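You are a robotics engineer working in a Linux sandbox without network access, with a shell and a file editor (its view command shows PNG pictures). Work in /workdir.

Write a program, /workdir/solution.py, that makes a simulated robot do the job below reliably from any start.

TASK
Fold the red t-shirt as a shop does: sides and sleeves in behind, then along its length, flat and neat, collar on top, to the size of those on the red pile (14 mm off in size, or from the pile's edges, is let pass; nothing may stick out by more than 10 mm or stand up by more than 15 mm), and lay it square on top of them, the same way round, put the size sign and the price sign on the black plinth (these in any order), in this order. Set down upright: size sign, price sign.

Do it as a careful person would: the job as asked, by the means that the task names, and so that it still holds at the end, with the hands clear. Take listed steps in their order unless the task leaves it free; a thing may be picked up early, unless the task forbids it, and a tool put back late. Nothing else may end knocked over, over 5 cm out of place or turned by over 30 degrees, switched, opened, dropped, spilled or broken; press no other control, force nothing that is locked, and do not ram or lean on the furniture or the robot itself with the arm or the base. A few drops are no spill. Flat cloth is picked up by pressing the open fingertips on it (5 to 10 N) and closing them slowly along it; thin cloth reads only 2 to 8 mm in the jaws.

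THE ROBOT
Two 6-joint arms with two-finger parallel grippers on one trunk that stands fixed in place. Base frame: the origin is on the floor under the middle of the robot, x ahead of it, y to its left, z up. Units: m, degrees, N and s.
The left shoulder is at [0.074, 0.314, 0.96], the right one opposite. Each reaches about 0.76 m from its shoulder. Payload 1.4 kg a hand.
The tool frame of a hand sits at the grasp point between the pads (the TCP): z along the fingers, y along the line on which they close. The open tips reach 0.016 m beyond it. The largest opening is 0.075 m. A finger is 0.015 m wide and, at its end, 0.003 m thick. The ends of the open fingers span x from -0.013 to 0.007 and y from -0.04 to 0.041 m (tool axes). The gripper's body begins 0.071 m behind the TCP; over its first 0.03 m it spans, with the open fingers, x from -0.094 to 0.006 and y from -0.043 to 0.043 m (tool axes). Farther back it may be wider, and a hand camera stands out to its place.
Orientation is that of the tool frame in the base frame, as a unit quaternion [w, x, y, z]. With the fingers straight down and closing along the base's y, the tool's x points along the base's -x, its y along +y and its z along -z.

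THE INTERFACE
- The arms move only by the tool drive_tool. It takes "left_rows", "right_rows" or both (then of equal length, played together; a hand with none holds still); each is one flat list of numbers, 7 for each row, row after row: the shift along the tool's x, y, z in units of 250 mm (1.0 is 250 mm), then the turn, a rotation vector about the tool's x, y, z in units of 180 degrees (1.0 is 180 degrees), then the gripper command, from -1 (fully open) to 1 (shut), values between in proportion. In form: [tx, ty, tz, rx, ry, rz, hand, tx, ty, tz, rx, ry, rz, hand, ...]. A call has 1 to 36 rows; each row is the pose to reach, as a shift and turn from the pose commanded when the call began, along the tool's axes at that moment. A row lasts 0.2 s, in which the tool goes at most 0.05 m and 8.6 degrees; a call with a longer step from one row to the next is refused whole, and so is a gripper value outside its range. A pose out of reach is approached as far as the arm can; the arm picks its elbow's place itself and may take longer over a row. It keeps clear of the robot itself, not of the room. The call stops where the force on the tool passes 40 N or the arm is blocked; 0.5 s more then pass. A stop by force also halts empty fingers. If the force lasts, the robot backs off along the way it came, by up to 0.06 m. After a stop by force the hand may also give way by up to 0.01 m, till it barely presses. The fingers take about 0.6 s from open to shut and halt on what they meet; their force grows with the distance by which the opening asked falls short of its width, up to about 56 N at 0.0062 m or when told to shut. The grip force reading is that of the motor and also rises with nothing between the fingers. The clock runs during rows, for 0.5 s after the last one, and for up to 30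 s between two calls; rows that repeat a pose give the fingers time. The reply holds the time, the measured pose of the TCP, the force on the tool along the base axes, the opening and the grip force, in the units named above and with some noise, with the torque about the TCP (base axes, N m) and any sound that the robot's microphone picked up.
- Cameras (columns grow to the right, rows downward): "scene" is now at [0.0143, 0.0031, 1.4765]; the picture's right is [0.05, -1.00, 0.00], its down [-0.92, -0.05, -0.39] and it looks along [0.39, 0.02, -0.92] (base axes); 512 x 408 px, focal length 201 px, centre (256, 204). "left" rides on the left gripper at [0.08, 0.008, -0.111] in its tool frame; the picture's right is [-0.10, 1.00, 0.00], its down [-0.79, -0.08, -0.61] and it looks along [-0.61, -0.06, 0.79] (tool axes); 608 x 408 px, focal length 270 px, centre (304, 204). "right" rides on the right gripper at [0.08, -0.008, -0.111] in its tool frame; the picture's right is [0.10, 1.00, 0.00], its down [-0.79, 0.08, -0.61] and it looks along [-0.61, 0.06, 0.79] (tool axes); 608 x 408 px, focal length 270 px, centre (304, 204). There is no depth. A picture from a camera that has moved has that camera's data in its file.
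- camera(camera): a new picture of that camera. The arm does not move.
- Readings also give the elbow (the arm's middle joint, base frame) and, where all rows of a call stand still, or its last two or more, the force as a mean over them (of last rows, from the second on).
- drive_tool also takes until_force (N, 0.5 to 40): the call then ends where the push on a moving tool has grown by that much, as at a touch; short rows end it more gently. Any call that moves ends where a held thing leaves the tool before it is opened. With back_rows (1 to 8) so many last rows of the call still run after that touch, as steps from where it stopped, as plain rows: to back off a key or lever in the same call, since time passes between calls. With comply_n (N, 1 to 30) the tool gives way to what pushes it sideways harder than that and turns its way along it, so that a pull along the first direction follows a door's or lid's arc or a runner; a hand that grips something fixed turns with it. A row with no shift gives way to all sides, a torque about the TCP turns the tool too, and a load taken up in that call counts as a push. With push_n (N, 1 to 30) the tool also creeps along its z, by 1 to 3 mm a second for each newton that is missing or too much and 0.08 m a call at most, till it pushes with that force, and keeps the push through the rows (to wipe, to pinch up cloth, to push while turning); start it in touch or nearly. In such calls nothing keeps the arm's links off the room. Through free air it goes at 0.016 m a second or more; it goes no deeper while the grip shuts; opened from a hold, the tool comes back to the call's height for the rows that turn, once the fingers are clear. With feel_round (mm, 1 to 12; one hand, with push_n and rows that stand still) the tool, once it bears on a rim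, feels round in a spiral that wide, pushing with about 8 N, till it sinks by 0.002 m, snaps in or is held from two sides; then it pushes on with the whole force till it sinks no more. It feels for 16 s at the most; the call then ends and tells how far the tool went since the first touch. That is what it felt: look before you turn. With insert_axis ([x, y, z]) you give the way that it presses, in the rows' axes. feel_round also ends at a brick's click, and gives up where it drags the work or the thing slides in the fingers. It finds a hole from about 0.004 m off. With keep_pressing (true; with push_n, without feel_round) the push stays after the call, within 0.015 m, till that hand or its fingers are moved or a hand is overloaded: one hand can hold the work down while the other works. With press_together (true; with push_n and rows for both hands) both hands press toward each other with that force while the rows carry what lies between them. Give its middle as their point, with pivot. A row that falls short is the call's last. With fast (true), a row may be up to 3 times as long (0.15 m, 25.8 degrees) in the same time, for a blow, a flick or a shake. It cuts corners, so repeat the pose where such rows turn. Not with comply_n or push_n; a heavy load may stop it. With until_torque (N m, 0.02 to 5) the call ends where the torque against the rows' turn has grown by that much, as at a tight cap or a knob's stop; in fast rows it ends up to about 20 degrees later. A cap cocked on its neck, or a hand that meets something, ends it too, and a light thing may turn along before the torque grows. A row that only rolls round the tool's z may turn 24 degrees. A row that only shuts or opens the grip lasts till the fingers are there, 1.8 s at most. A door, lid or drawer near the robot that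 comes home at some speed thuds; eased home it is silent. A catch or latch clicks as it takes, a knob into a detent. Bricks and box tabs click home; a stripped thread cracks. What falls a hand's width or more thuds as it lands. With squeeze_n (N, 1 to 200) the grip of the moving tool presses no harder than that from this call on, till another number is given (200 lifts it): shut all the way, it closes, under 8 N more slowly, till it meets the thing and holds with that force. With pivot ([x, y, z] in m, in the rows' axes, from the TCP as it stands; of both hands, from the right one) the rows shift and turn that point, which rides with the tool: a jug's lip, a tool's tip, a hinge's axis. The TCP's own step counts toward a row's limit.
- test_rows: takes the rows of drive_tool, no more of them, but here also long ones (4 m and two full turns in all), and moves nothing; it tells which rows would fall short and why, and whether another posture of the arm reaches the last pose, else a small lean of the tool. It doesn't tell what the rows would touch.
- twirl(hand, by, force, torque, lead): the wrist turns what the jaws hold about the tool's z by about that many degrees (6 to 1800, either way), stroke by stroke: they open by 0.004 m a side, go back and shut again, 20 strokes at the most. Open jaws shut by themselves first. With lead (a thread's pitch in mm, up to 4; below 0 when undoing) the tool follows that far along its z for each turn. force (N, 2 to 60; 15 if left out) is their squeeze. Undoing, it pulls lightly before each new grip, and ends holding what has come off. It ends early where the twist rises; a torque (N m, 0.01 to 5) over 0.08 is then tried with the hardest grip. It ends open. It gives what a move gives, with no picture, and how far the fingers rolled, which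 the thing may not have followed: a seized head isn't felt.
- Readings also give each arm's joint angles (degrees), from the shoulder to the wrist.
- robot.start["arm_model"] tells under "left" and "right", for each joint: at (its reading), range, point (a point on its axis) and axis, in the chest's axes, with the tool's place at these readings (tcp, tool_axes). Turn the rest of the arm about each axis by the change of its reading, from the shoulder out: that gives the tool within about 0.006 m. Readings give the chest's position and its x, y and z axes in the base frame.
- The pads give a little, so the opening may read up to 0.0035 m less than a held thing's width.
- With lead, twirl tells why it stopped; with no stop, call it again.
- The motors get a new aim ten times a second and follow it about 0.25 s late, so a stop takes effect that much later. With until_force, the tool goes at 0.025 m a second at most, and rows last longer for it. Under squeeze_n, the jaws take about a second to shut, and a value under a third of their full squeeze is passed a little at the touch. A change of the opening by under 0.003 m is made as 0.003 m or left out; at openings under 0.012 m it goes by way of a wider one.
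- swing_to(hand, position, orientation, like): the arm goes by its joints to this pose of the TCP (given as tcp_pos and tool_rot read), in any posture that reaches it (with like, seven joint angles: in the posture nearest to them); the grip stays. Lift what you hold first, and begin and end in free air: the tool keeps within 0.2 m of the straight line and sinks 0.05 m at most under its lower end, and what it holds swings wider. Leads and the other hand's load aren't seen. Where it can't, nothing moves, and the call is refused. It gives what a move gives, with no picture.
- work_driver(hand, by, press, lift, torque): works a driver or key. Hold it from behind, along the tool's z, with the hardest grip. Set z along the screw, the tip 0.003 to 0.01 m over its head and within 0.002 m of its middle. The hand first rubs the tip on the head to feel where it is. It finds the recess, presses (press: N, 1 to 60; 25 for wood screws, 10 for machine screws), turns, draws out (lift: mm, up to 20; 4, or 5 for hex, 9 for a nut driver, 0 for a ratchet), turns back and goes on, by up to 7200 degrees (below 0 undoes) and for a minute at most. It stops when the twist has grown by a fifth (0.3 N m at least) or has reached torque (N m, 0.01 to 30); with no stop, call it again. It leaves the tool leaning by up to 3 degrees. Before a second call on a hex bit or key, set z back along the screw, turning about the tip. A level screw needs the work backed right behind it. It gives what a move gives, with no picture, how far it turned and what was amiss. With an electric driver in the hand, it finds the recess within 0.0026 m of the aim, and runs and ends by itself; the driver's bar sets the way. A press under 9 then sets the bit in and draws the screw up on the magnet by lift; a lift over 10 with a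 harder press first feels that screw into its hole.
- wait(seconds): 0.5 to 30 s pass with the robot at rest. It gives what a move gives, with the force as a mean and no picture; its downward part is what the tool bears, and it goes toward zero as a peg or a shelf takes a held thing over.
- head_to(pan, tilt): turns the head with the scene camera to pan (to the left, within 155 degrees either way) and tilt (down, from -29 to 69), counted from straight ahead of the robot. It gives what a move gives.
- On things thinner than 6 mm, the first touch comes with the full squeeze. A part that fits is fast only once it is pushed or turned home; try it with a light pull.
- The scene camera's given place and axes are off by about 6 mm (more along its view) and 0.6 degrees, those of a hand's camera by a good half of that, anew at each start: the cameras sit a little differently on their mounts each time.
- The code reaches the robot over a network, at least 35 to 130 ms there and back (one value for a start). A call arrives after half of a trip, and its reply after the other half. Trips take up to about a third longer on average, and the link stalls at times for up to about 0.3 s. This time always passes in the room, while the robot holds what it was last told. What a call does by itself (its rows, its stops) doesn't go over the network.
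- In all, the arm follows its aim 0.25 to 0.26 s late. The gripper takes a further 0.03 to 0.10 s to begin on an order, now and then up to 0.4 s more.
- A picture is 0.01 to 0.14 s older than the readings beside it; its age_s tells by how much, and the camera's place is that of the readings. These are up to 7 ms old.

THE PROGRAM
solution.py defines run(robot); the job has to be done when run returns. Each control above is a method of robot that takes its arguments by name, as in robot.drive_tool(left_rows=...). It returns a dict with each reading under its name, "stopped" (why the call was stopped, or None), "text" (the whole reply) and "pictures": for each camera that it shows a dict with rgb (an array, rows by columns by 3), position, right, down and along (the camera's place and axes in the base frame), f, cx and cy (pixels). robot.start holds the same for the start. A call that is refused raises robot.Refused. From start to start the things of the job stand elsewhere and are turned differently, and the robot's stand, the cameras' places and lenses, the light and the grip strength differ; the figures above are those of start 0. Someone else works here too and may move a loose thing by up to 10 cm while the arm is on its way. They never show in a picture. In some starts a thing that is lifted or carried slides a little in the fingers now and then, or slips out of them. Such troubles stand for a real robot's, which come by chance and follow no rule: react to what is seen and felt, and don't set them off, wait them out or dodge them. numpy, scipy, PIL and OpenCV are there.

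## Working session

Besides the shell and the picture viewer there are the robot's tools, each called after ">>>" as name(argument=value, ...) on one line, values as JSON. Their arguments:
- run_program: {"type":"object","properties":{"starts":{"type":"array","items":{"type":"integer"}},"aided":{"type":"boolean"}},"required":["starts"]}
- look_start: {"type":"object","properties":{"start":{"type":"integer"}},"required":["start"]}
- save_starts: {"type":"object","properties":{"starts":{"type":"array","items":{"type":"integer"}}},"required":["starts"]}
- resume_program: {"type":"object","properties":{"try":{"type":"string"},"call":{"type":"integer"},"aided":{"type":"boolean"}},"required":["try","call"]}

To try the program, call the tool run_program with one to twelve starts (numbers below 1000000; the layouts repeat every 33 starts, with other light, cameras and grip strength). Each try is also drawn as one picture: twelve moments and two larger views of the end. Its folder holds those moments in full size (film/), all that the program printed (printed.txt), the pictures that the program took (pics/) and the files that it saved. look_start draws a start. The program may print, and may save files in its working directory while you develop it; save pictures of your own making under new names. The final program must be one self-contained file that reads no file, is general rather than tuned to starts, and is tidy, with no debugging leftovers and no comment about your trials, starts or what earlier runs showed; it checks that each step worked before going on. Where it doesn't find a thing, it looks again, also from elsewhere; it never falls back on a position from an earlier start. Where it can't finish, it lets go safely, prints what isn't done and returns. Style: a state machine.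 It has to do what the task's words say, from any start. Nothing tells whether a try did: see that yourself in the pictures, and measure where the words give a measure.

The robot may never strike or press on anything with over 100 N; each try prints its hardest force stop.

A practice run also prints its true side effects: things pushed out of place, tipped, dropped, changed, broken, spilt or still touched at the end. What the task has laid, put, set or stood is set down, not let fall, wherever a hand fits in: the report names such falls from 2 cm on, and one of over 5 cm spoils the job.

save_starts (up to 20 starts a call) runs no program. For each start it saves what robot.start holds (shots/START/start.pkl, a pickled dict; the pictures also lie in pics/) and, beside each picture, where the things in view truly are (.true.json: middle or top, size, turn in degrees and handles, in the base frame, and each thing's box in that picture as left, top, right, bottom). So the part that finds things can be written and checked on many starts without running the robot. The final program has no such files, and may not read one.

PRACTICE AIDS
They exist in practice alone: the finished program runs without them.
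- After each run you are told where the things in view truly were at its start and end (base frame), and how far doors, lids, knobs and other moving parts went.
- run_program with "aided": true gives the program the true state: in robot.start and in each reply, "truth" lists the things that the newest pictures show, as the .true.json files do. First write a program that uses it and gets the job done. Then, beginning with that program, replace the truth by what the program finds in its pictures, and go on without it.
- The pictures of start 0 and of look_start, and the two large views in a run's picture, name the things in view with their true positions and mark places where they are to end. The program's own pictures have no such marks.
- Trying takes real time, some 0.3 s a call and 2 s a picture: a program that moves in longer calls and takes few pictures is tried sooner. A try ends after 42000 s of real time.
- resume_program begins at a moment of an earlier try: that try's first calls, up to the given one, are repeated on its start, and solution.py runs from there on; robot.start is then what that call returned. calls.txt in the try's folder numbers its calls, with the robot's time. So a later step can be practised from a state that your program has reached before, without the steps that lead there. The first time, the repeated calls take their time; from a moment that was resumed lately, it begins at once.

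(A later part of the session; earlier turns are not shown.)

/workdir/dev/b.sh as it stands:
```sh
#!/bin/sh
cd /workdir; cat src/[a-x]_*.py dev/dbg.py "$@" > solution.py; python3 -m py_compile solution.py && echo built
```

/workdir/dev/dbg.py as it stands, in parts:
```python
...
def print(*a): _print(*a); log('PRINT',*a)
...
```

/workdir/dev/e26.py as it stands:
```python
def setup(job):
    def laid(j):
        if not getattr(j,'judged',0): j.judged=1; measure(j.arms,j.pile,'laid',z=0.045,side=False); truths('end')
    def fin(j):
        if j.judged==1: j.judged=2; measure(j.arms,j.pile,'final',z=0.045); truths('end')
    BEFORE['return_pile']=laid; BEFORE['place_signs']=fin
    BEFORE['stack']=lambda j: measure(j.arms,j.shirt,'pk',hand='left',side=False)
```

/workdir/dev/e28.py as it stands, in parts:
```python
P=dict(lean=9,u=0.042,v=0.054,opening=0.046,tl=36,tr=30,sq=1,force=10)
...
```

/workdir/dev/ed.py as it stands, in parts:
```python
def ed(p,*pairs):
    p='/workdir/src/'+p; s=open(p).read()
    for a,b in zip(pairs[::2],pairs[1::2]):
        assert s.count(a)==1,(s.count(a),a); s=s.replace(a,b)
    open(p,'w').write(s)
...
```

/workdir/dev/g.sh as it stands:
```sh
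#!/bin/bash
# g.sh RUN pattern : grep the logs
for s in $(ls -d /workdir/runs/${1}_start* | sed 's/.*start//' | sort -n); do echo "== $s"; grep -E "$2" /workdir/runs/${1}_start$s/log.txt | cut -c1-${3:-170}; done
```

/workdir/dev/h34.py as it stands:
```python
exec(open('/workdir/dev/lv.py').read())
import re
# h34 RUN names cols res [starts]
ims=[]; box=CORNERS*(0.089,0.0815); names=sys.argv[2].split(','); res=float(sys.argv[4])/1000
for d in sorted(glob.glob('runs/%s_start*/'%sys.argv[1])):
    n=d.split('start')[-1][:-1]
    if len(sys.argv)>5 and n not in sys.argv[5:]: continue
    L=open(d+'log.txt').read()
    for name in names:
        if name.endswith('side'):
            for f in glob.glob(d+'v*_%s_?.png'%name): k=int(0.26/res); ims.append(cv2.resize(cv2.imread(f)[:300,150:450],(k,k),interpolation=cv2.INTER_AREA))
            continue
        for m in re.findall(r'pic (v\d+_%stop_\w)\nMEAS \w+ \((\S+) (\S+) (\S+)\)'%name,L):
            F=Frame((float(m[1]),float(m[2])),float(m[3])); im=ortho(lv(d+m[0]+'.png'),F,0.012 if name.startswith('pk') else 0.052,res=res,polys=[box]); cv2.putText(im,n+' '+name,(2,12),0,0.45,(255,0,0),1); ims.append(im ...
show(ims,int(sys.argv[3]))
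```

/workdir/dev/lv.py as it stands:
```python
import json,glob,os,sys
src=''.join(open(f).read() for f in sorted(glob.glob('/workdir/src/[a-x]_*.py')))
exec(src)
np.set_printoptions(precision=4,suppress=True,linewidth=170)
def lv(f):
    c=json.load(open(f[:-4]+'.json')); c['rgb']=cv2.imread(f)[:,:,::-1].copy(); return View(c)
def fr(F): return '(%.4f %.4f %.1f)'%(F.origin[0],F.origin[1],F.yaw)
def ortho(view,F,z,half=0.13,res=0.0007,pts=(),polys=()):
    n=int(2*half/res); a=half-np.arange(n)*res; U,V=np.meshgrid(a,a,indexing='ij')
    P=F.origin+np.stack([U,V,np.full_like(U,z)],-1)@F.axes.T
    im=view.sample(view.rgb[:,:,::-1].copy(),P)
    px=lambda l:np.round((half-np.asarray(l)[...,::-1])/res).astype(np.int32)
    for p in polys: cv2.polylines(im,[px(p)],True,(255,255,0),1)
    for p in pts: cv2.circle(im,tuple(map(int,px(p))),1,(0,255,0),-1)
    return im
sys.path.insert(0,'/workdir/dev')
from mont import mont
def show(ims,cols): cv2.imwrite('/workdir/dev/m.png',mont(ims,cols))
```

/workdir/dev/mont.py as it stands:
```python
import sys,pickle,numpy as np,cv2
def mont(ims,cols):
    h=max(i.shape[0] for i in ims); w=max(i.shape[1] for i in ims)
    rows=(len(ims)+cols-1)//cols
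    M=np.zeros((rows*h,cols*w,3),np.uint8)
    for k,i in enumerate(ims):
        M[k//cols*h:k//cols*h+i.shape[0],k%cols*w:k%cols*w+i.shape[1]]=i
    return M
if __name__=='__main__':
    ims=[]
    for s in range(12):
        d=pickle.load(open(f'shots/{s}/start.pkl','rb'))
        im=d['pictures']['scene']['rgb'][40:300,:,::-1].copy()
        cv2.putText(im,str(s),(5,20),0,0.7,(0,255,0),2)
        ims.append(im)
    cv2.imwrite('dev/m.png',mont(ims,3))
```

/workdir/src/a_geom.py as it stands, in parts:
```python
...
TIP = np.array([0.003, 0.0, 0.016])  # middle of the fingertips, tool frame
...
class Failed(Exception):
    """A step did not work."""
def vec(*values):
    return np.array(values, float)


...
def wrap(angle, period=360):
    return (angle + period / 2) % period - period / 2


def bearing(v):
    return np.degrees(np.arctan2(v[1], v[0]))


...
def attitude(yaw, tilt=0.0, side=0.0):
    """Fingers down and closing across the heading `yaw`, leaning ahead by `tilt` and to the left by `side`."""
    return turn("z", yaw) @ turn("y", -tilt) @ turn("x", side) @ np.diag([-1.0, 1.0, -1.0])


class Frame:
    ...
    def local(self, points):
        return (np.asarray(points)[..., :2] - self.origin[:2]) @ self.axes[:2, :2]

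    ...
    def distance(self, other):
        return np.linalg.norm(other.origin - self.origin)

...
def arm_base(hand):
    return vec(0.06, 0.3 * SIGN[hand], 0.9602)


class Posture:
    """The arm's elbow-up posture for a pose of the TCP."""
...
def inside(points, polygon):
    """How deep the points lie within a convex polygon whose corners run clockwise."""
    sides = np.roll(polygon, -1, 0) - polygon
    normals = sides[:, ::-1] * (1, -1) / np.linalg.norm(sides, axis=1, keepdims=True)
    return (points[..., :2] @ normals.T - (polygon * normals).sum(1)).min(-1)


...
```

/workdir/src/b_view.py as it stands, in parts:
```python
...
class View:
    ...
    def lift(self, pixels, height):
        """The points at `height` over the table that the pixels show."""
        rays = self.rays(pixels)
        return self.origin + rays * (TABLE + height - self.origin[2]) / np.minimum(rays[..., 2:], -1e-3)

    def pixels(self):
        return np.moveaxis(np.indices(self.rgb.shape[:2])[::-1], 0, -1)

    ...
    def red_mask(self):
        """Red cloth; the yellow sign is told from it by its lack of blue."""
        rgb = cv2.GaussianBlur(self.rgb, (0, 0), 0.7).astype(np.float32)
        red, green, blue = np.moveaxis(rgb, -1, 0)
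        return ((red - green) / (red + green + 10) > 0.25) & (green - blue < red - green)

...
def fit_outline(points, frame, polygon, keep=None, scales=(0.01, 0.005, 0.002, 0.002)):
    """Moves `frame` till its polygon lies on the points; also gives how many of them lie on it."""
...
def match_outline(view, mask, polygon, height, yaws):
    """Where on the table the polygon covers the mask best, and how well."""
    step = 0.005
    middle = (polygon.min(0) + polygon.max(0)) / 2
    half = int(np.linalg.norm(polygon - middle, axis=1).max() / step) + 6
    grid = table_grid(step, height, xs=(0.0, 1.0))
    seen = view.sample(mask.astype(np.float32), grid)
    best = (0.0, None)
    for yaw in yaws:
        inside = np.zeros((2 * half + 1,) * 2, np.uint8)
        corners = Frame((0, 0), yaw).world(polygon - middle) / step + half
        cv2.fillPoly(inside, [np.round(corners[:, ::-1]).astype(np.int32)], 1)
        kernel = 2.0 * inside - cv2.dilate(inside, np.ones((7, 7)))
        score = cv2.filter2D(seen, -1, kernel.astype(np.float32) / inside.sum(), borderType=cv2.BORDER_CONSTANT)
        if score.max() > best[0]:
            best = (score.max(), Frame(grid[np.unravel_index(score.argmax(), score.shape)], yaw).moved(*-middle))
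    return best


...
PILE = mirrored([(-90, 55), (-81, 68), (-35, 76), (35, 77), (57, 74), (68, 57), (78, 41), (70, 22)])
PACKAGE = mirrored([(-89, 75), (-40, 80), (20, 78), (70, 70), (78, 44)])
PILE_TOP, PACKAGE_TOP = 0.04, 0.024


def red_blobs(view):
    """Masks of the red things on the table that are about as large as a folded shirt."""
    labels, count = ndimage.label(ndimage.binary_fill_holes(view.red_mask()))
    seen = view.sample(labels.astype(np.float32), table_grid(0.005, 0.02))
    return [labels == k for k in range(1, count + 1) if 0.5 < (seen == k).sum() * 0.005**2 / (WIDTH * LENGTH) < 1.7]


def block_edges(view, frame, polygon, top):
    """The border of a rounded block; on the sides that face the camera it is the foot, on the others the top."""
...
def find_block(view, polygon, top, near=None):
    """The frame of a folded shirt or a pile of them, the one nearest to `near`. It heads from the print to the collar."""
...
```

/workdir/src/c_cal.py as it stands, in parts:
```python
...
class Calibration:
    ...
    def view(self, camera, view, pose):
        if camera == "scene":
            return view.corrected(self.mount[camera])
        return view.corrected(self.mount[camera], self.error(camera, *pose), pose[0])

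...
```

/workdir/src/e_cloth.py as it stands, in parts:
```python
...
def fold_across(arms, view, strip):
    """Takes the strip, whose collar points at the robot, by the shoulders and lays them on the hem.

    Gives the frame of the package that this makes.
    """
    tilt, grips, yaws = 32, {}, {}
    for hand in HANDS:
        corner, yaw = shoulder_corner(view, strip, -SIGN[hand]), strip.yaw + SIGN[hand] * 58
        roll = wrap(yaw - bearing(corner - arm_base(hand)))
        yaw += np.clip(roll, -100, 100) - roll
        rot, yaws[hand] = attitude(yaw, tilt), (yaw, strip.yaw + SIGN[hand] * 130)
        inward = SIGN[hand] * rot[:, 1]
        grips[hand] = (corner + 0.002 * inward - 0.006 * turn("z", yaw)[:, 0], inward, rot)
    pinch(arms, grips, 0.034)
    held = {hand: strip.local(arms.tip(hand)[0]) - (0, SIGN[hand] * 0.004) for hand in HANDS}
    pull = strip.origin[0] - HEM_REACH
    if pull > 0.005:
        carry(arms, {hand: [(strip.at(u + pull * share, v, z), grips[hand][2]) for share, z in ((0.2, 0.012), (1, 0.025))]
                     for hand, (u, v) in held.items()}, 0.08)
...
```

```bash
cd /workdir; tail -16 old/src050/b_view.py; cat > dev/h40.py <<'E'
exec(open('/workdir/dev/lv.py').read())
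import re
out={}
for f in sorted(glob.glob('runs/0[45][690]_start*/v*_s.png')):
    m=re.search('v01_survey|line_up|fetch_pile|return_pile',f)
    if not m: continue
    v=lv(f)
    for blob in red_blobs(v):
        px=v.pixels()[blob&~v.red_mask()]; s,F=match_outline(v,blob,PILE*1.05,0.02,range(0,90,10))
        top=0.024 if F.origin[1]>-0.07 else 0.06 if 'return' in f else 0.04; poly=PACKAGE if top<0.03 else PILE
        s,F=match_outline(v,blob,poly*1.05,top/2,range(-42,43,3))
        for _ in range(2): F=fit_outline(block_edges(v,F,poly,top),F,poly,scales=(0.008,0.004))[0]
        out.setdefault(top,[]).append((*(F.local(v.lift(px,top).mean(0))*1000),len(px),F.yaw,s))
for k,o in out.items():
    o=np.array(o); print(k,len(o)); print(np.nanpercentile(o,(0,5,50,95,100),axis=0).round(2))
E
python3 dev/h40.py
```

```text
    _, normals, distance = polygon_offsets(local, polygon)
    facing = ((frame.local(view.origin) - local) * normals).sum(1) > 0
    return view.lift(pixels, np.where(facing, 0.008, top - 0.008)[:, None])[distance < 0.03]


def find_block(view, polygon, top, near=None):
    """The frame of a folded shirt or a pile of them: the one nearest to `near`, and heading about as that does."""
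    yaws = range(-48, 49, 3) if near is None else near.yaw + np.arange(-42, 43, 3)
    found = [match_outline(view, blob, polygon * 1.05, top / 2, yaws) for blob in red_blobs(view)]
    found = [(score, frame) for score, frame in found if score > 0.6]
    if not found:
        raise Failed("no folded red t-shirt in view")
    frame = max(found, key=lambda f: f[0] if near is None else -np.linalg.norm(f[1].origin - near.origin))[1]
    for _ in range(2):
        frame = fit_outline(block_edges(view, frame, polygon, top), frame, polygon, scales=(0.008, 0.004))[0]
    return frame
0.04 186
[[-44.08 -32.72 165.   -37.18   0.85]
 [-37.41   2.56 183.25 -32.84   0.89]
 [-35.18   5.8  268.     4.67   0.92]
 [-33.13   8.91 425.    33.9    0.94]
 [-16.58  11.58 512.    34.99   0.95]]
0.024 136
[[-41.88  -6.58 199.   -19.57   0.75]
 [-39.94  -5.48 219.5   -8.85   0.75]
 [-34.55   1.64 307.5   -3.97   0.82]
 [-28.9    5.12 404.     4.48   0.86]
 [-28.39  10.32 413.     6.82   0.87]]
0.06 37
[[-76.84 -14.63 194.   -39.28   0.76]
 [-72.67  -5.35 197.8  -13.45   0.79]
 [-31.49   6.47 248.     6.77   0.83]
 [-20.12  62.48 380.8   31.47   0.87]
 [-14.2   69.6  415.    35.5    0.88]]
```

```bash
cd /workdir; cat dev/ed.py; cat dev/fake.py; python3 - <<'E'
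exec(open('/workdir/dev/ed.py').read())
s=open('src/b_view.py').read()
s=s[:s.index('def find_block')]+'''def find_block(view, polygon, top, near=None):
    """The frame of a folded shirt or a pile, the one nearest to `near`. The print tells which end the collar is."""
    found = []
    for blob in red_blobs(view):
        printed = view.lift(view.pixels()[blob & ~view.red_mask()], top)
        if len(printed) > 20:
            matches = [match_outline(view, blob, polygon * 1.05, top / 2, range(yaw, yaw + 30, 3))
                       for yaw in range(-180, 180, 30)]
            found.append(max(matches, key=lambda match: match[0] - 5 * max(
                np.linalg.norm(match[1].local(printed.mean(0)) - PRINT), 0.02)))
    found = [(score, frame) for score, frame in found if score > 0.6]
    if not found:
        raise Failed("no folded red t-shirt in view")
    frame = max(found, key=lambda match: match[0] if near is None else -match[1].distance(near))[1]
    for _ in range(2):
        frame = fit_outline(block_edges(view, frame, polygon, top), frame, polygon, scales=(0.008, 0.004))[0]
    return frame
'''
s=s.replace('PILE_TOP, PACKAGE_TOP = 0.04, 0.024\n','PILE_TOP, PACKAGE_TOP = 0.04, 0.024\nPRINT = vec(-0.035, 0.005)  # the middle of the print on the chest\n')
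s=s.replace('''        inside = np.zeros((2 * half + 1,) * 2, np.uint8)''','''        shape = np.zeros((2 * half + 1,) * 2, np.uint8)''').replace('cv2.fillPoly(inside,','cv2.fillPoly(shape,').replace('2.0 * inside - cv2.dilate(inside,','2.0 * shape - cv2.dilate(shape,').replace('/ inside.sum()','/ shape.sum()')
open('src/b_view.py','w').write(s)
E
cat > dev/h39.py <<'E'
exec(open('/workdir/dev/lv.py').read())
import re,time
n=0;t=time.time()
for f in sorted(glob.glob('runs/0[45][690]_start*/v*_s.png')):
    if not re.search('v01_survey|line_up|fetch_pile|return_pile',f): continue
    v=lv(f)
    for blob in red_blobs(v):
        s,F=match_outline(v,blob,PILE*1.05,0.02,range(0,90,10))
        top=0.024 if F.origin[1]>-0.07 else 0.06 if 'return' in f else 0.04; poly=PACKAGE if top<0.03 else PILE
        s,F=match_outline(v,blob,poly*1.05,top/2,range(-42,43,3))
        for _ in range(2): F=fit_outline(block_edges(v,F,poly,top),F,poly,scales=(0.008,0.004))[0]
        try:
            G=find_block(v,poly,top,F); n+=1
            if abs(G.yaw-F.yaw)>1.5: print(f,top,fr(F),fr(G))
        except Failed as e: print(f,e)
print(n,(time.time()-t)/n)
E
python3 dev/h39.py
```

```text
def ed(p,*pairs):
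    p='/workdir/src/'+p; s=open(p).read()
    for a,b in zip(pairs[::2],pairs[1::2]):
        assert s.count(a)==1,(s.count(a),a); s=s.replace(a,b)
    open(p,'w').write(s)
def between(p,a,b,new):
    p='/workdir/src/'+p; s=open(p).read(); i=s.index(a); j=s.index(b,i) if b else len(s); open(p,'w').write(s[:i]+new+s[j:])
"""dry run of solution.py against a kinematic stand-in (checks script errors, reach and row limits only)"""
import os,sys,pickle,shutil
sys.path.insert(0,'/workdir/dev')
import lay as LAY
k=int(sys.argv[1]); d='/tmp/fake_start%d'%k; shutil.rmtree(d,ignore_errors=True); os.makedirs(d); os.chdir(d)
exec(open('/workdir/solution.py').read())
D=LAY.lay(k); cv=lambda f:Frame(f.origin,f.yaw); SG={n:sign_block(cv(f)) for n,f in D['signs'].items()}; W=[0.003]
class Fake:
    class Refused(Exception): pass
    def __init__(s):
        s.start=pickle.load(open('/workdir/shots/%d/start.pkl'%(k%33),'rb')); s.t=0; s.cmd={}; s.pose={}; s.w={h:0.075 for h in HANDS}
        for h in HANDS:
            w,x,y,z=s.start[h+'_tool_rot']; s.pose[h]=(np.array(s.start[h+'_tcp_pos']),Rotation.from_quat([x,y,z,w]).as_matrix())
    def r(s):
        o=dict(t=round(s.t,1),stopped=None,text='',pictures={})
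        for h in HANDS:
            x,y,z,w=Rotation.from_matrix(s.pose[h][1]).as_quat()
            o.update({h+'_tcp_pos':s.pose[h][0].tolist(),h+'_tool_rot':[w,x,y,z],h+'_force':[0,0,0],h+'_gripper_width':s.w[h],h+'_finger_force':0})
        return o
    def wait(s,seconds): s.t+=seconds; return s.r()
    def head_to(s,**k): return s.r()
    def camera(s,camera): o=s.r(); o['pictures'][camera]=s.start['pictures'][camera]; return o
    def drive_tool(s,**kw):
        n=set()
        for h in HANDS:
            if h+'_rows' in kw:
                rows=np.array(kw[h+'_rows']).reshape(-1,7); n.add(len(rows)); p0,R0=s.cmd.get(h,s.pose[h]); p,R=p0,R0; assert len(rows)<=36
                for r in rows:
                    p2,R2=p0+R0@r[:3]*0.25,R0@exp_turn(r[3:6]*np.pi)
                    m=3 if kw.get('fast') else 1; assert np.linalg.norm(p2-p)<=0.05*m and np.degrees(np.linalg.norm(log_turn(R.T@R2)))<=8.6*m,'row too long'
                    P=Posture(h,p2,R2)
                    if P.slack<0.003 or np.any(np.abs(P.joints)>(145,116,172,88,80,117)): log('UNREACHABLE',STATE[0],h,p2,P.joints.round(0),P.slack)
                    p,R=p2,R2
                s.cmd[h]=s.pose[h]=(p,R); s.w[h]=max((1-rows[-1,6])/2*0.075,W[0])
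        for h in HANDS:
            p,R=s.pose[h]; z=J[0].arms.tip(h,(p,R))[0][2] if J else 9; s.pose[h]=(p+UP*max(0,TABLE-z),R)
        assert len(n)==1; s.t+=0.5+0.2*n.pop(); return s.r()
J=[]
def survey(self):
    J.append(self); self.park(); self.shirt=cv(D['shirt']); self.pile=cv(D['pile']); self.plinth=cv(D['plinth']); self.edge=D['edge']+0.003
    self.table=np.array([(self.edge,0.55),(0.9,0.55),(0.9,-0.7),(self.edge,-0.7)]); self.choose_spot(); log('spot',fr(self.spot)); return self.clear_room
Job.survey=survey
Arms.look=lambda s,c:None
Job.find_shirt=Job.find_package=Job.find_pile=lambda *a,**k:None
Job.locate_sign=lambda s,v,n:SG[n]
find_plinth=lambda *a:cv(D['plinth'])
find_sleeve=lambda v,shirt,s:shirt.moved(*SHOULDER*(1,s),s*15).moved(*-SHOULDER*(1,s))
shoulder_corner=lambda v,strip,s:strip.at(0.33,0.064*s)
def block_edges(view,frame,polygon,top):
    a=np.linspace(0,1,30)[:,None,None]; return frame.world((polygon+(np.roll(polygon,-1,0)-polygon)*a).reshape(-1,2))
_m=move_sign
def move_sign(arms,sign,grip,goal,route):
    W[0]=grip.span; _m(arms,sign,grip,goal,route); W[0]=0.003
    SG[min(SG,key=lambda n:SG[n].frame.distance(sign.frame))]=goal
if os.path.exists('/workdir/dev/fake2.py'): exec(open('/workdir/dev/fake2.py').read())
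def setup(job): pass
run(Fake()); LOG.close()
L=open('log.txt').read().split('\n'); _print(k,'\n'.join([x[:170] for x in L if x.startswith(('UNREACH',))][:2]+[x[:170] for x in L if x.startswith(('  MOVE','END'))][-int(sys.argv[2]):]))
if any('CRASH' in x for x in L): _print('\n'.join(L[-12:]))
runs/049_start2047/v35_return_pile_s.png 0.06 (0.5133 -0.3385 6.4) (0.5090 -0.3594 -1.7)
runs/050_start2084/v42_return_pile_s.png 0.06 (0.5841 -0.2907 -10.1) (0.4881 -0.2988 -106.7)
runs/050_start2098/v26_fetch_pile_s.png 0.04 (0.5499 -0.5031 -34.3) (0.5460 -0.4937 59.8)
runs/050_start2098/v27_fetch_pile_s.png 0.04 (0.5757 -0.4566 -0.3) (0.5653 -0.4499 91.6)
runs/050_start2098/v28_fetch_pile_s.png 0.04 (0.5570 -0.3400 13.3) (0.5463 -0.3361 105.3)
runs/050_start2098/v29_fetch_pile_s.png 0.04 (0.5226 -0.2213 5.2) (0.5119 -0.2157 96.0)
runs/050_start2098/v30_fetch_pile_s.png 0.04 (0.5029 -0.1203 -0.3) (0.4926 -0.1138 88.9)
runs/050_start2105/v35_return_pile_s.png 0.06 (0.4819 -0.2586 9.1) (0.4701 -0.2634 -81.1)
runs/050_start2105/v36_return_pile_s.png 0.06 (0.4876 -0.3870 -5.9) (0.4734 -0.3900 -97.0)
runs/050_start2105/v37_return_pile_s.png 0.06 (0.4809 -0.4371 -26.8) (0.4728 -0.4274 -100.7)
runs/050_start2105/v38_return_pile_s.png 0.06 (0.4423 -0.4794 -39.3) (0.4596 -0.4748 -87.4)
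359 1.4319206818232628
```

```bash
cd /workdir; grep -E "PUSH|TRUE fetch|pic v2[3-7]" runs/050_start2098/log.txt | cut -c1-170 | head -20; python3 - <<'E'
exec(open('/workdir/dev/lv.py').read())
for yaw in (-128,-122,-116,-110):
  for z in (0.05,0):
    r=attitude(yaw,32); t=vec(0.32,0.16,0.74+z); P=Posture('left',t-r@TIP,r); print(yaw,z,P.joints.round(),P.slack)
E
```

```text
  pic v23_line_up_s
  pic v24_line_up_s
  pic v25_fetch_pile_s
  TRUE fetch_pile shirt [0.407, 0.073, 0.752] top 0.778 own [[0.482, 0.093, 0.749], [0.486, 0.049, 0.751]] neck [0.479, 0.064, 0.746]
  TRUE fetch_pile T [0.568, -0.46, 0.77] -56.0 0
  TRUE fetch_pile B [0.561, -0.46, 0.75] -59.0 0
  PUSH right open 16 z [ 0.32 -0.56 -0.76] (0.5543 -0.4734 -59.4) -> (0.5270 -0.4859 -31.4) goal (0.4833 -0.1200 4.0) offset -60
  TRUE fetch_pile shirt [0.407, 0.073, 0.752] top 0.778 own [[0.482, 0.093, 0.749], [0.486, 0.049, 0.751]] neck [0.479, 0.064, 0.746]
  TRUE fetch_pile T [0.558, -0.494, 0.77] -33.0 0
  TRUE fetch_pile B [0.553, -0.493, 0.75] -37.0 0
  pic v26_fetch_pile_s
  TRUE fetch_pile shirt [0.407, 0.073, 0.752] top 0.778 own [[0.482, 0.093, 0.749], [0.486, 0.049, 0.751]] neck [0.479, 0.064, 0.746]
  TRUE fetch_pile T [0.558, -0.494, 0.77] -33.0 0
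  TRUE fetch_pile B [0.553, -0.493, 0.75] -37.0 0
  PUSH right open 14 z [ 0.61 -0.32 -0.72] (0.5499 -0.5031 -34.3) -> (0.5795 -0.4627 1.9) goal (0.4833 -0.1200 4.0) offset 40
  TRUE fetch_pile shirt [0.407, 0.073, 0.752] top 0.778 own [[0.482, 0.093, 0.749], [0.486, 0.049, 0.751]] neck [0.479, 0.064, 0.746]
  TRUE fetch_pile T [0.583, -0.452, 0.77] 2.0 0
  TRUE fetch_pile B [0.58, -0.452, 0.75] -2.0 0
  pic v27_fetch_pile_s
  TRUE fetch_pile shirt [0.407, 0.073, 0.752] top 0.778 own [[0.482, 0.093, 0.749], [0.486, 0.049, 0.751]] neck [0.479, 0.064, 0.746]
-128 0.05 [-18.  24. 118.  49. -30. 113.] 0.19999481075103437
-128 0 [-18.  32. 121.  39. -30. 113.] 0.2090842788988464
-122 0.05 [-18.  23. 121.  45. -31. 107.] 0.20926998983581135
-122 0 [-18.  31. 123.  35. -31. 107.] 0.2187717718050609
-116 0.05 [-17.  21. 123.  41. -32. 100.] 0.21900197005320127
-116 0 [-17.  29. 126.  30. -32. 100.] 0.22892208246548862
-110 0.05 [-17.  19. 126.  37. -32.  93.] 0.22908560789753724
-110 0 [-17.  28. 129.  25. -32.  93.] 0.23941940557194913
```

```bash
cd /workdir; python3 - <<'E'
exec(open('/workdir/dev/ed.py').read())
ed('e_cloth.py','''        roll = wrap(yaw - bearing(corner - arm_base(hand)))
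        yaw += np.clip(roll, -100, 100) - roll
''','''        roll = Posture(hand, corner, attitude(yaw, tilt)).joints[5]
        yaw += roll - np.clip(roll, -105, 105)
''')
E
dev/b.sh; seq 0 32 | LAG=9 xargs -P2 -I{} python3 dev/fake.py {} 1 2>&1 | grep -v "^The job is done" | cut -c1-150 | tr '\n' ';'; dev/b.sh dev/e26.py; python3 -c "print([(2112+k) for k in (0,8,13,16,19,20,23,26,27,32,2,5)])"
```

```text
built
0 END t 454.4;1 END t 479.3;3 END t 420.5;2 END t 431.8;4 END t 423.3;5 END t 451.9;6 END t 475.1;7 END t 502.1;8 END t 531.4;9 END t 458.7;11 END t 402.5;10 END t 445.1;12 END t 431.5;13 END t 543.6;14 END t 511.9;15 END t 463.1;17 END t 465.9;16 END t 555.0;18 END t 505.1;20 END t 530.2;19 END t 607.0;21 END t 492.3;22 END t 494.8;23 END t 492.2;24 END t 485.9;25 END t 468.3;26 END t 499.6;27 END t 430.9;28 END t 510.5;29 END t 447.4;30 END t 515.7;31 END t 449.9;32 END t 396.1;built
[2112, 2120, 2125, 2128, 2131, 2132, 2135, 2138, 2139, 2144, 2114, 2117]
```

>>> run_program(starts=[2112,2120,2125,2128,2131,2132,2135,2138,2139,2144,2114,2117], aided=true)

```text
start 2112: the program ran to its end; ended at 606 s after 277 calls; force stops 0; side effects: none; picture: runs/054_start2112/film.png
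truly, at the start (base frame, m): red t-shirt middle [0.572, 0.029, 0.742], its own corners (two of the hem, then the upper outer ends) [[0.392, -0.109, 0.742], [0.387, 0.16, 0.745], [0.655, 0.24, 0.743], [0.663, -0.179, 0.743]], the middle of its top edge [0.732, 0.032, 0.742], 100% lying open; size sign middle [0.403, 0.256, 0.761], turned -17.0 degrees; black plinth top [0.415, -0.34, 0.755], turned -90.0 degrees; price sign middle [0.531, 0.432, 0.761], turned -111.0 degrees; folded red t-shirt middle [0.573, -0.278, 0.77], turned -105.0 degrees; folded red t-shirt middle [0.57, -0.282, 0.75], turned -108.0 degrees
truly, at the end (base frame, m): red t-shirt middle [0.56, -0.264, 0.791], its own corners (two of the hem, then the upper outer ends) [[0.635, -0.286, 0.79], [0.61, -0.317, 0.791], [0.6, -0.249, 0.795], [0.552, -0.288, 0.785]], the middle of its top edge [0.632, -0.303, 0.786], 29% lying open; size sign middle [0.415, -0.379, 0.776], turned -89.0 degrees; black plinth top [0.415, -0.34, 0.755], turned -90.0 degrees; price sign middle [0.404, -0.297, 0.776], turned 90.0 degrees
The job is done.

start 2120: the program ran to its end; ended at 725 s after 332 calls; force stops 0; side effects: price sign tipped; picture: runs/054_start2120/film.png
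truly, at the start (base frame, m): red t-shirt middle [0.545, -0.064, 0.742], its own corners (two of the hem, then the upper outer ends) [[0.355, -0.188, 0.742], [0.371, 0.08, 0.745], [0.644, 0.139, 0.743], [0.62, -0.278, 0.743]], the middle of its top edge [0.705, -0.074, 0.742], 100% lying open; size sign middle [0.438, 0.274, 0.761], turned -99.0 degrees; black plinth top [0.415, -0.44, 0.755], turned -90.0 degrees; price sign middle [0.478, 0.122, 0.761], turned 170.0 degrees
truly, at the end (base frame, m): red t-shirt middle [0.571, -0.523, 0.791], its own corners (two of the hem, then the upper outer ends) [[0.647, -0.544, 0.791], [0.614, -0.568, 0.789], [0.602, -0.507, 0.794], [0.567, -0.548, 0.785]], the middle of its top edge [0.645, -0.563, 0.788], 29% lying open; size sign middle [0.419, -0.482, 0.776], turned 91.0 degrees; black plinth top [0.415, -0.44, 0.755], turned -90.0 degrees; price sign middle [0.415, -0.406, 0.781], turned -179.0 degrees; folded red t-shirt middle [0.574, -0.534, 0.77], turned -108.0 degrees; folded red t-shirt middle [0.575, -0.538, 0.75], turned -108.0 degrees
The job is done.

start 2125: the program ran to its end; ended at 656 s after 303 calls; force stops 0; side effects: none; picture: runs/054_start2125/film.png
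truly, at the start (base frame, m): red t-shirt middle [0.573, -0.032, 0.742], its own corners (two of the hem, then the upper outer ends) [[0.416, -0.194, 0.742], [0.372, 0.072, 0.745], [0.626, 0.189, 0.743], [0.694, -0.224, 0.743]], the middle of its top edge [0.732, -0.006, 0.742], 100% lying open; size sign middle [0.374, 0.251, 0.761], turned -173.0 degrees; black plinth top [0.415, -0.39, 0.755], turned -90.0 degrees; price sign middle [0.435, 0.171, 0.761], turned -61.0 degrees; folded red t-shirt middle [0.643, -0.389, 0.77], turned -86.0 degrees; folded red t-shirt middle [0.641, -0.384, 0.75], turned -89.0 degrees
truly, at the end (base frame, m): red t-shirt middle [0.619, -0.384, 0.79], its own corners (two of the hem, then the upper outer ends) [[0.7, -0.377, 0.79], [0.684, -0.406, 0.789], [0.622, -0.345, 0.795], [0.637, -0.415, 0.785]], the middle of its top edge [0.705, -0.367, 0.795], 29% lying open; size sign middle [0.414, -0.434, 0.776], turned 90.0 degrees; black plinth top [0.415, -0.39, 0.755], turned -90.0 degrees; price sign middle [0.412, -0.349, 0.776], turned -90.0 degrees
The job is done.

start 2128: the program ran to its end; ended at 715 s after 343 calls; force stops 1, the hardest at 45 N; side effects: tee pile was pushed out of place; picture: runs/054_start2128/film.png
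truly, at the start (base frame, m): red t-shirt middle [0.521, 0.005, 0.742], its own corners (two of the hem, then the upper outer ends) [[0.341, -0.134, 0.742], [0.336, 0.136, 0.745], [0.604, 0.216, 0.743], [0.613, -0.202, 0.743]], the middle of its top edge [0.681, 0.008, 0.742], 100% lying open; size sign middle [0.439, 0.212, 0.761], turned 163.0 degrees; black plinth top [0.415, -0.34, 0.755], turned -90.0 degrees; price sign middle [0.411, 0.391, 0.761], turned -156.0 degrees
truly, at the end (base frame, m): red t-shirt middle [0.444, 0.039, 0.754], its own corners (two of the hem, then the upper outer ends) [[0.503, -0.014, 0.761], [0.495, -0.013, 0.754], [0.476, 0.067, 0.759], [0.482, 0.015, 0.748]], the middle of its top edge [0.503, 0.026, 0.761], 29% lying open; size sign middle [0.51, 0.429, 0.761], turned -178.0 degrees; black plinth top [0.415, -0.34, 0.755], turned -90.0 degrees; price sign middle [0.411, 0.391, 0.761], turned -156.0 degrees
stack: the fingers did not catch all the layers
stack: the fingers did not catch all the layers
stack: the fingers did not catch all the layers
stack: the fingers did not catch all the layers
return_pile: no folded red t-shirt in view
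return_pile: the hand was stopped while sliding the pile
return_pile: no folded red t-shirt in view
return_pile: no folded red t-shirt in view
Not done: laying it on the pile, putting the signs on the plinth, sliding the pile back

start 2131: the program ran to its end; ended at 955 s after 412 calls; force stops 0; side effects: none; picture: runs/054_start2131/film.png
truly, at the start (base frame, m): red t-shirt middle [0.588, -0.093, 0.742], its own corners (two of the hem, then the upper outer ends) [[0.416, -0.241, 0.742], [0.396, 0.028, 0.745], [0.659, 0.122, 0.743], [0.691, -0.295, 0.743]], the middle of its top edge [0.748, -0.081, 0.742], 100% lying open; size sign middle [0.396, 0.2, 0.761], turned -114.0 degrees; black plinth top [0.415, -0.44, 0.755], turned -90.0 degrees; price sign middle [0.482, 0.339, 0.761], turned 150.0 degrees
truly, at the end (base frame, m): red t-shirt middle [0.568, -0.434, 0.791], its own corners (two of the hem, then the upper outer ends) [[0.636, -0.392, 0.791], [0.648, -0.43, 0.79], [0.576, -0.397, 0.797], [0.559, -0.448, 0.785]], the middle of its top edge [0.645, -0.404, 0.792], 28% lying open; size sign middle [0.416, -0.406, 0.776], turned 90.0 degrees; black plinth top [0.415, -0.44, 0.755], turned -90.0 degrees; price sign middle [0.416, -0.493, 0.776], turned 90.0 degrees
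place_signs: the fingers did not catch the sign
The job is done.

start 2132: the program ran to its end; ended at 632 s after 297 calls; force stops 0; side effects: none; picture: runs/054_start2132/film.png
truly, at the start (base frame, m): red t-shirt middle [0.543, -0.04, 0.742], its own corners (two of the hem, then the upper outer ends) [[0.353, -0.165, 0.742], [0.368, 0.104, 0.745], [0.642, 0.164, 0.743], [0.619, -0.254, 0.743]], the middle of its top edge [0.703, -0.049, 0.742], 100% lying open; size sign middle [0.423, 0.208, 0.761], turned -69.0 degrees; black plinth top [0.415, -0.49, 0.755], turned -90.0 degrees; price sign middle [0.506, 0.129, 0.761], turned -42.0 degrees
truly, at the end (base frame, m): red t-shirt middle [0.658, -0.454, 0.792], its own corners (two of the hem, then the upper outer ends) [[0.738, -0.445, 0.791], [0.741, -0.494, 0.791], [0.679, -0.428, 0.799], [0.659, -0.457, 0.785]], the middle of its top edge [0.74, -0.461, 0.787], 28% lying open; size sign middle [0.418, 0.393, 0.761], turned 1.0 degrees; black plinth top [0.415, -0.49, 0.755], turned -90.0 degrees; price sign middle [0.538, 0.393, 0.761], turned 0.0 degrees
stack: the left hand can't reach [ 0.72 -0.07  0.8 ]
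stack: no folded red t-shirt in view
stack: no folded red t-shirt in view
stack: no folded red t-shirt in view
Not done: laying it on the pile, putting the signs on the plinth

start 2135: the program ran to its end; ended at 722 s after 339 calls; force stops 1, the hardest at 40 N; side effects: none; picture: runs/054_start2135/film.png
truly, at the start (base frame, m): red t-shirt middle [0.458, -0.104, 0.742], its own corners (two of the hem, then the upper outer ends) [[0.282, -0.247, 0.742], [0.269, 0.022, 0.745], [0.535, 0.109, 0.743], [0.555, -0.309, 0.743]], the middle of its top edge [0.618, -0.096, 0.742], 100% lying open; size sign middle [0.339, 0.4, 0.761], turned -74.0 degrees; black plinth top [0.265, -0.44, 0.755], turned -90.0 degrees; price sign middle [0.273, 0.266, 0.761], turned -132.0 degrees; folded red t-shirt middle [0.433, -0.483, 0.77], turned -118.0 degrees; folded red t-shirt middle [0.431, -0.48, 0.75], turned -121.0 degrees
truly, at the end (base frame, m): red t-shirt middle [0.406, -0.478, 0.791], its own corners (two of the hem, then the upper outer ends) [[0.472, -0.507, 0.789], [0.455, -0.557, 0.792], [0.43, -0.442, 0.794], [0.397, -0.497, 0.785]], the middle of its top edge [0.48, -0.526, 0.787], 29% lying open; size sign middle [0.262, -0.395, 0.776], turned -92.0 degrees; black plinth top [0.265, -0.44, 0.755], turned -90.0 degrees; price sign middle [0.25, -0.48, 0.776], turned 89.0 degrees; folded red t-shirt middle [0.409, -0.485, 0.77], turned -121.0 degrees; folded red t-shirt middle [0.406, -0.491, 0.75], turned -119.0 degrees
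return_pile: the hand was stopped while sliding the pile
The job is done.

start 2138: the program ran to its end; ended at 679 s after 316 calls; force stops 0; side effects: none; picture: runs/054_start2138/film.png
truly, at the start (base frame, m): red t-shirt middle [0.439, -0.088, 0.742], its own corners (two of the hem, then the upper outer ends) [[0.24, -0.197, 0.742], [0.277, 0.07, 0.745], [0.554, 0.107, 0.743], [0.497, -0.308, 0.743]], the middle of its top edge [0.598, -0.111, 0.742], 100% lying open; size sign middle [0.375, 0.163, 0.761], turned -49.0 degrees; black plinth top [0.265, -0.49, 0.755], turned -90.0 degrees; price sign middle [0.565, 0.15, 0.761], turned 113.0 degrees; folded red t-shirt middle [0.443, -0.471, 0.77], turned -123.0 degrees; folded red t-shirt middle [0.44, -0.465, 0.75], turned -125.0 degrees
truly, at the end (base frame, m): red t-shirt middle [0.434, -0.455, 0.791], its own corners (two of the hem, then the upper outer ends) [[0.503, -0.485, 0.79], [0.473, -0.536, 0.79], [0.46, -0.433, 0.794], [0.418, -0.47, 0.785]], the middle of its top edge [0.505, -0.506, 0.789], 30% lying open; size sign middle [0.261, -0.528, 0.776], turned -88.0 degrees; black plinth top [0.265, -0.49, 0.755], turned -90.0 degrees; price sign middle [0.251, -0.441, 0.776], turned 90.0 degrees; folded red t-shirt middle [0.437, -0.465, 0.77], turned -129.0 degrees; folded red t-shirt middle [0.433, -0.462, 0.75], turned -128.0 degrees
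The job is done.

start 2139: the program ran to its end; ended at 573 s after 264 calls; force stops 0; side effects: none; picture: runs/054_start2139/film.png
truly, at the start (base frame, m): red t-shirt middle [0.43, 0.1, 0.742], its own corners (two of the hem, then the upper outer ends) [[0.253, -0.042, 0.742], [0.242, 0.227, 0.745], [0.509, 0.312, 0.743], [0.526, -0.105, 0.743]], the middle of its top edge [0.59, 0.106, 0.742], 100% lying open; size sign middle [0.378, 0.377, 0.761], turned -127.0 degrees; black plinth top [0.315, -0.29, 0.755], turned -90.0 degrees; price sign middle [0.451, 0.371, 0.761], turned -50.0 degrees; folded red t-shirt middle [0.523, -0.279, 0.77], turned -107.0 degrees; folded red t-shirt middle [0.52, -0.282, 0.75], turned -109.0 degrees
truly, at the end (base frame, m): red t-shirt middle [0.504, -0.265, 0.791], its own corners (two of the hem, then the upper outer ends) [[0.579, -0.281, 0.79], [0.554, -0.323, 0.789], [0.521, -0.245, 0.795], [0.487, -0.268, 0.785]], the middle of its top edge [0.585, -0.289, 0.794], 29% lying open; size sign middle [0.317, -0.25, 0.776], turned 90.0 degrees; black plinth top [0.315, -0.29, 0.755], turned -90.0 degrees; price sign middle [0.316, -0.337, 0.776], turned -88.0 degrees
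The job is done.

start 2144: the program ran to its end; ended at 682 s after 310 calls; force stops 0; side effects: none; picture: runs/054_start2144/film.png
truly, at the start (base frame, m): red t-shirt middle [0.52, 0.085, 0.742], its own corners (two of the hem, then the upper outer ends) [[0.317, -0.017, 0.742], [0.363, 0.248, 0.745], [0.641, 0.276, 0.743], [0.571, -0.136, 0.743]], the middle of its top edge [0.678, 0.058, 0.742], 100% lying open; size sign middle [0.317, 0.37, 0.761], turned 116.0 degrees; black plinth top [0.315, -0.29, 0.755], turned -90.0 degrees; price sign middle [0.5, 0.466, 0.761], turned -26.0 degrees; folded red t-shirt middle [0.501, -0.23, 0.77], turned -77.0 degrees; folded red t-shirt middle [0.498, -0.222, 0.75], turned -80.0 degrees
truly, at the end (base frame, m): red t-shirt middle [0.504, -0.221, 0.791], its own corners (two of the hem, then the upper outer ends) [[0.579, -0.182, 0.795], [0.579, -0.231, 0.791], [0.538, -0.194, 0.794], [0.521, -0.253, 0.787]], the middle of its top edge [0.575, -0.214, 0.786], 28% lying open; size sign middle [0.324, -0.338, 0.776], turned 91.0 degrees; black plinth top [0.315, -0.29, 0.755], turned -90.0 degrees; price sign middle [0.325, -0.252, 0.776], turned -92.0 degrees
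stack: the fingers did not catch all the layers
stack: the fingers did not catch all the layers
The job is done.

start 2114: the program ran to its end; ended at 596 s after 272 calls; force stops 0; side effects: none; picture: runs/054_start2114/film.png
truly, at the start (base frame, m): red t-shirt middle [0.473, 0.026, 0.742], its own corners (two of the hem, then the upper outer ends) [[0.303, -0.124, 0.742], [0.279, 0.144, 0.745], [0.541, 0.242, 0.743], [0.579, -0.174, 0.743]], the middle of its top edge [0.633, 0.041, 0.742], 100% lying open; size sign middle [0.25, 0.457, 0.761], turned -86.0 degrees; black plinth top [0.265, -0.34, 0.755], turned -90.0 degrees; price sign middle [0.262, 0.312, 0.761], turned 153.0 degrees
truly, at the end (base frame, m): red t-shirt middle [0.513, -0.33, 0.792], its own corners (two of the hem, then the upper outer ends) [[0.595, -0.328, 0.791], [0.578, -0.358, 0.792], [0.537, -0.302, 0.803], [0.498, -0.331, 0.785]], the middle of its top edge [0.588, -0.351, 0.787], 28% lying open; size sign middle [0.265, -0.302, 0.776], turned 91.0 degrees; black plinth top [0.265, -0.34, 0.755], turned -90.0 degrees; price sign middle [0.266, -0.383, 0.776], turned 91.0 degrees
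The job is done.

start 2117: the program ran to its end; ended at 626 s after 290 calls; force stops 0; side effects: none; picture: runs/054_start2117/film.png
truly, at the start (base frame, m): red t-shirt middle [0.512, 0.01, 0.742], its own corners (two of the hem, then the upper outer ends) [[0.347, -0.146, 0.742], [0.315, 0.122, 0.745], [0.573, 0.228, 0.743], [0.624, -0.187, 0.743]], the middle of its top edge [0.671, 0.03, 0.742], 100% lying open; size sign middle [0.466, 0.455, 0.761], turned -97.0 degrees; black plinth top [0.365, -0.34, 0.755], turned -90.0 degrees; price sign middle [0.373, 0.26, 0.761], turned -153.0 degrees; folded red t-shirt middle [0.579, -0.304, 0.77], turned -90.0 degrees; folded red t-shirt middle [0.576, -0.302, 0.75], turned -93.0 degrees
truly, at the end (base frame, m): red t-shirt middle [0.583, -0.307, 0.791], its own corners (two of the hem, then the upper outer ends) [[0.653, -0.278, 0.791], [0.646, -0.314, 0.792], [0.606, -0.275, 0.796], [0.607, -0.34, 0.789]], the middle of its top edge [0.663, -0.313, 0.782], 28% lying open; size sign middle [0.361, -0.3, 0.776], turned 89.0 degrees; black plinth top [0.365, -0.34, 0.755], turned -90.0 degrees; price sign middle [0.361, -0.384, 0.776], turned 89.0 degrees
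The job is done.
```

```bash
cd /workdir; cp -r src old/src054; python3 dev/h34.py 054 pk,laid,final 6 0.9; dev/g.sh 054 'MEAS' 130
```

```text
== 2112
MEAS pk (0.4169 0.0683 1.1) u [-89. 123.] v [-124.   85.] size [[212. 210.]]
MEAS laid (0.5475 -0.1219 11.1) u [-110.   88.] v [-81.  85.] size [[197. 166.]]
MEAS final (0.5651 -0.2727 -22.9) u [-119.   75.] v [-82.  85.] size [[194. 167.]]
== 2114
MEAS pk (0.4042 0.0697 0.4) u [-89. 124.] v [-114.   80.] size [[212. 194.]]
MEAS laid (0.4836 -0.1225 10.3) u [-105.   81.] v [-82.  77.] size [[186. 160.]]
MEAS final (0.5233 -0.3367 -7.1) u [-105.   77.] v [-79.  81.] size [[182. 161.]]
== 2117
MEAS pk (0.4017 0.0698 -2.4) u [-91. 121.] v [-124.   80.] size [[212. 204.]]
MEAS laid (0.5631 -0.1249 8.5) u [-106.   88.] v [-84.  80.] size [[194. 164.]]
MEAS final (0.5891 -0.3066 0.8) u [-106.   87.] v [-85.  80.] size [[193. 165.]]
== 2120
MEAS pk (0.4069 0.0694 0.9) u [-90. 119.] v [-124.   84.] size [[209. 208.]]
MEAS laid (0.4763 -0.1213 7.1) u [-107.   84.] v [-84.  96.] size [[191. 180.]]
MEAS final (0.5637 -0.5380 -18.4) u [-114.   78.] v [-88.  90.] size [[192. 178.]]
== 2125
MEAS pk (0.4250 0.0679 -0.3) u [-89. 123.] v [-123.   87.] size [[212. 210.]]
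MEAS laid (0.5898 -0.1215 3.3) u [-113.   84.] v [-85.  84.] size [[197. 169.]]
MEAS final (0.6246 -0.3930 7.8) u [-118.   76.] v [-77.  90.] size [[194. 166.]]
== 2128
MEAS pk (0.4087 0.0679 -0.1) u [-92. 123.] v [-125.   84.] size [[215. 208.]]
MEAS pk (0.4085 0.0680 -0.0) u [-72. 122.] v [-125.   79.] size [[194. 203.]]
MEAS pk (0.4258 0.0603 1.8) u [-76. 122.] v [-124.   85.] size [[198. 209.]]
MEAS pk (0.4318 0.0612 12.5) u [-81. 116.] v [-110.   88.] size [[196. 198.]]
MEAS laid (0.5635 -0.1188 5.5) u [-123.   55.] v [-78. 121.] size [[178. 199.]]
== 2131
MEAS pk (0.4058 0.0689 -0.1) u [-89. 123.] v [-115.   79.] size [[212. 194.]]
MEAS laid (0.4938 -0.1208 4.8) u [-105.   89.] v [-80.  87.] size [[194. 167.]]
MEAS final (0.5667 -0.4458 27.5) u [-97.  82.] v [-74. 100.] size [[179. 174.]]
== 2132
MEAS pk (0.4099 0.0718 -0.9) u [-84.  84.] v [-86.  80.] size [[168. 166.]]
MEAS laid (0.6235 -0.1258 -1.0) u [-117.   95.] v [-80.  88.] size [[212. 168.]]
== 2135
MEAS pk (0.4071 0.0736 -0.7) u [-91.  95.] v [-124.   84.] size [[186. 207.]]
MEAS laid (0.4513 -0.1221 8.2) u [-99.  91.] v [-76.  87.] size [[190. 163.]]
MEAS final (0.4257 -0.4882 -25.8) u [-91.  86.] v [-75.  95.] size [[177. 169.]]
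== 2138
MEAS pk (0.4049 0.0722 0.4) u [-98.  82.] v [-124.   83.] size [[180. 208.]]
MEAS laid (0.4316 -0.1213 6.2) u [-99.  87.] v [-79.  87.] size [[186. 166.]]
MEAS final (0.4357 -0.4652 -32.9) u [-85.  86.] v [-80.  95.] size [[170. 175.]]
== 2139
MEAS pk (0.4039 0.0711 -0.1) u [-90. 123.] v [-121.   80.] size [[213. 200.]]
MEAS laid (0.5065 -0.1216 11.2) u [-107.   79.] v [-80.  83.] size [[186. 163.]]
MEAS final (0.5108 -0.2743 -19.8) u [-108.   76.] v [-79.  87.] size [[185. 166.]]
== 2144
MEAS pk (0.4054 0.0719 0.0) u [-96. 123.] v [-119.   78.] size [[219. 197.]]
MEAS pk (0.4055 0.0719 0.0) u [-78. 123.] v [-119.   88.] size [[201. 207.]]
MEAS pk (0.4226 0.0813 1.0) u [-69. 104.] v [-125.   90.] size [[173. 215.]]
MEAS laid (0.4873 -0.1230 7.4) u [-108.   76.] v [-85.  82.] size [[183. 166.]]
MEAS final (0.5158 -0.2343 14.0) u [-108.   69.] v [-85.  87.] size [[177. 172.]]
```

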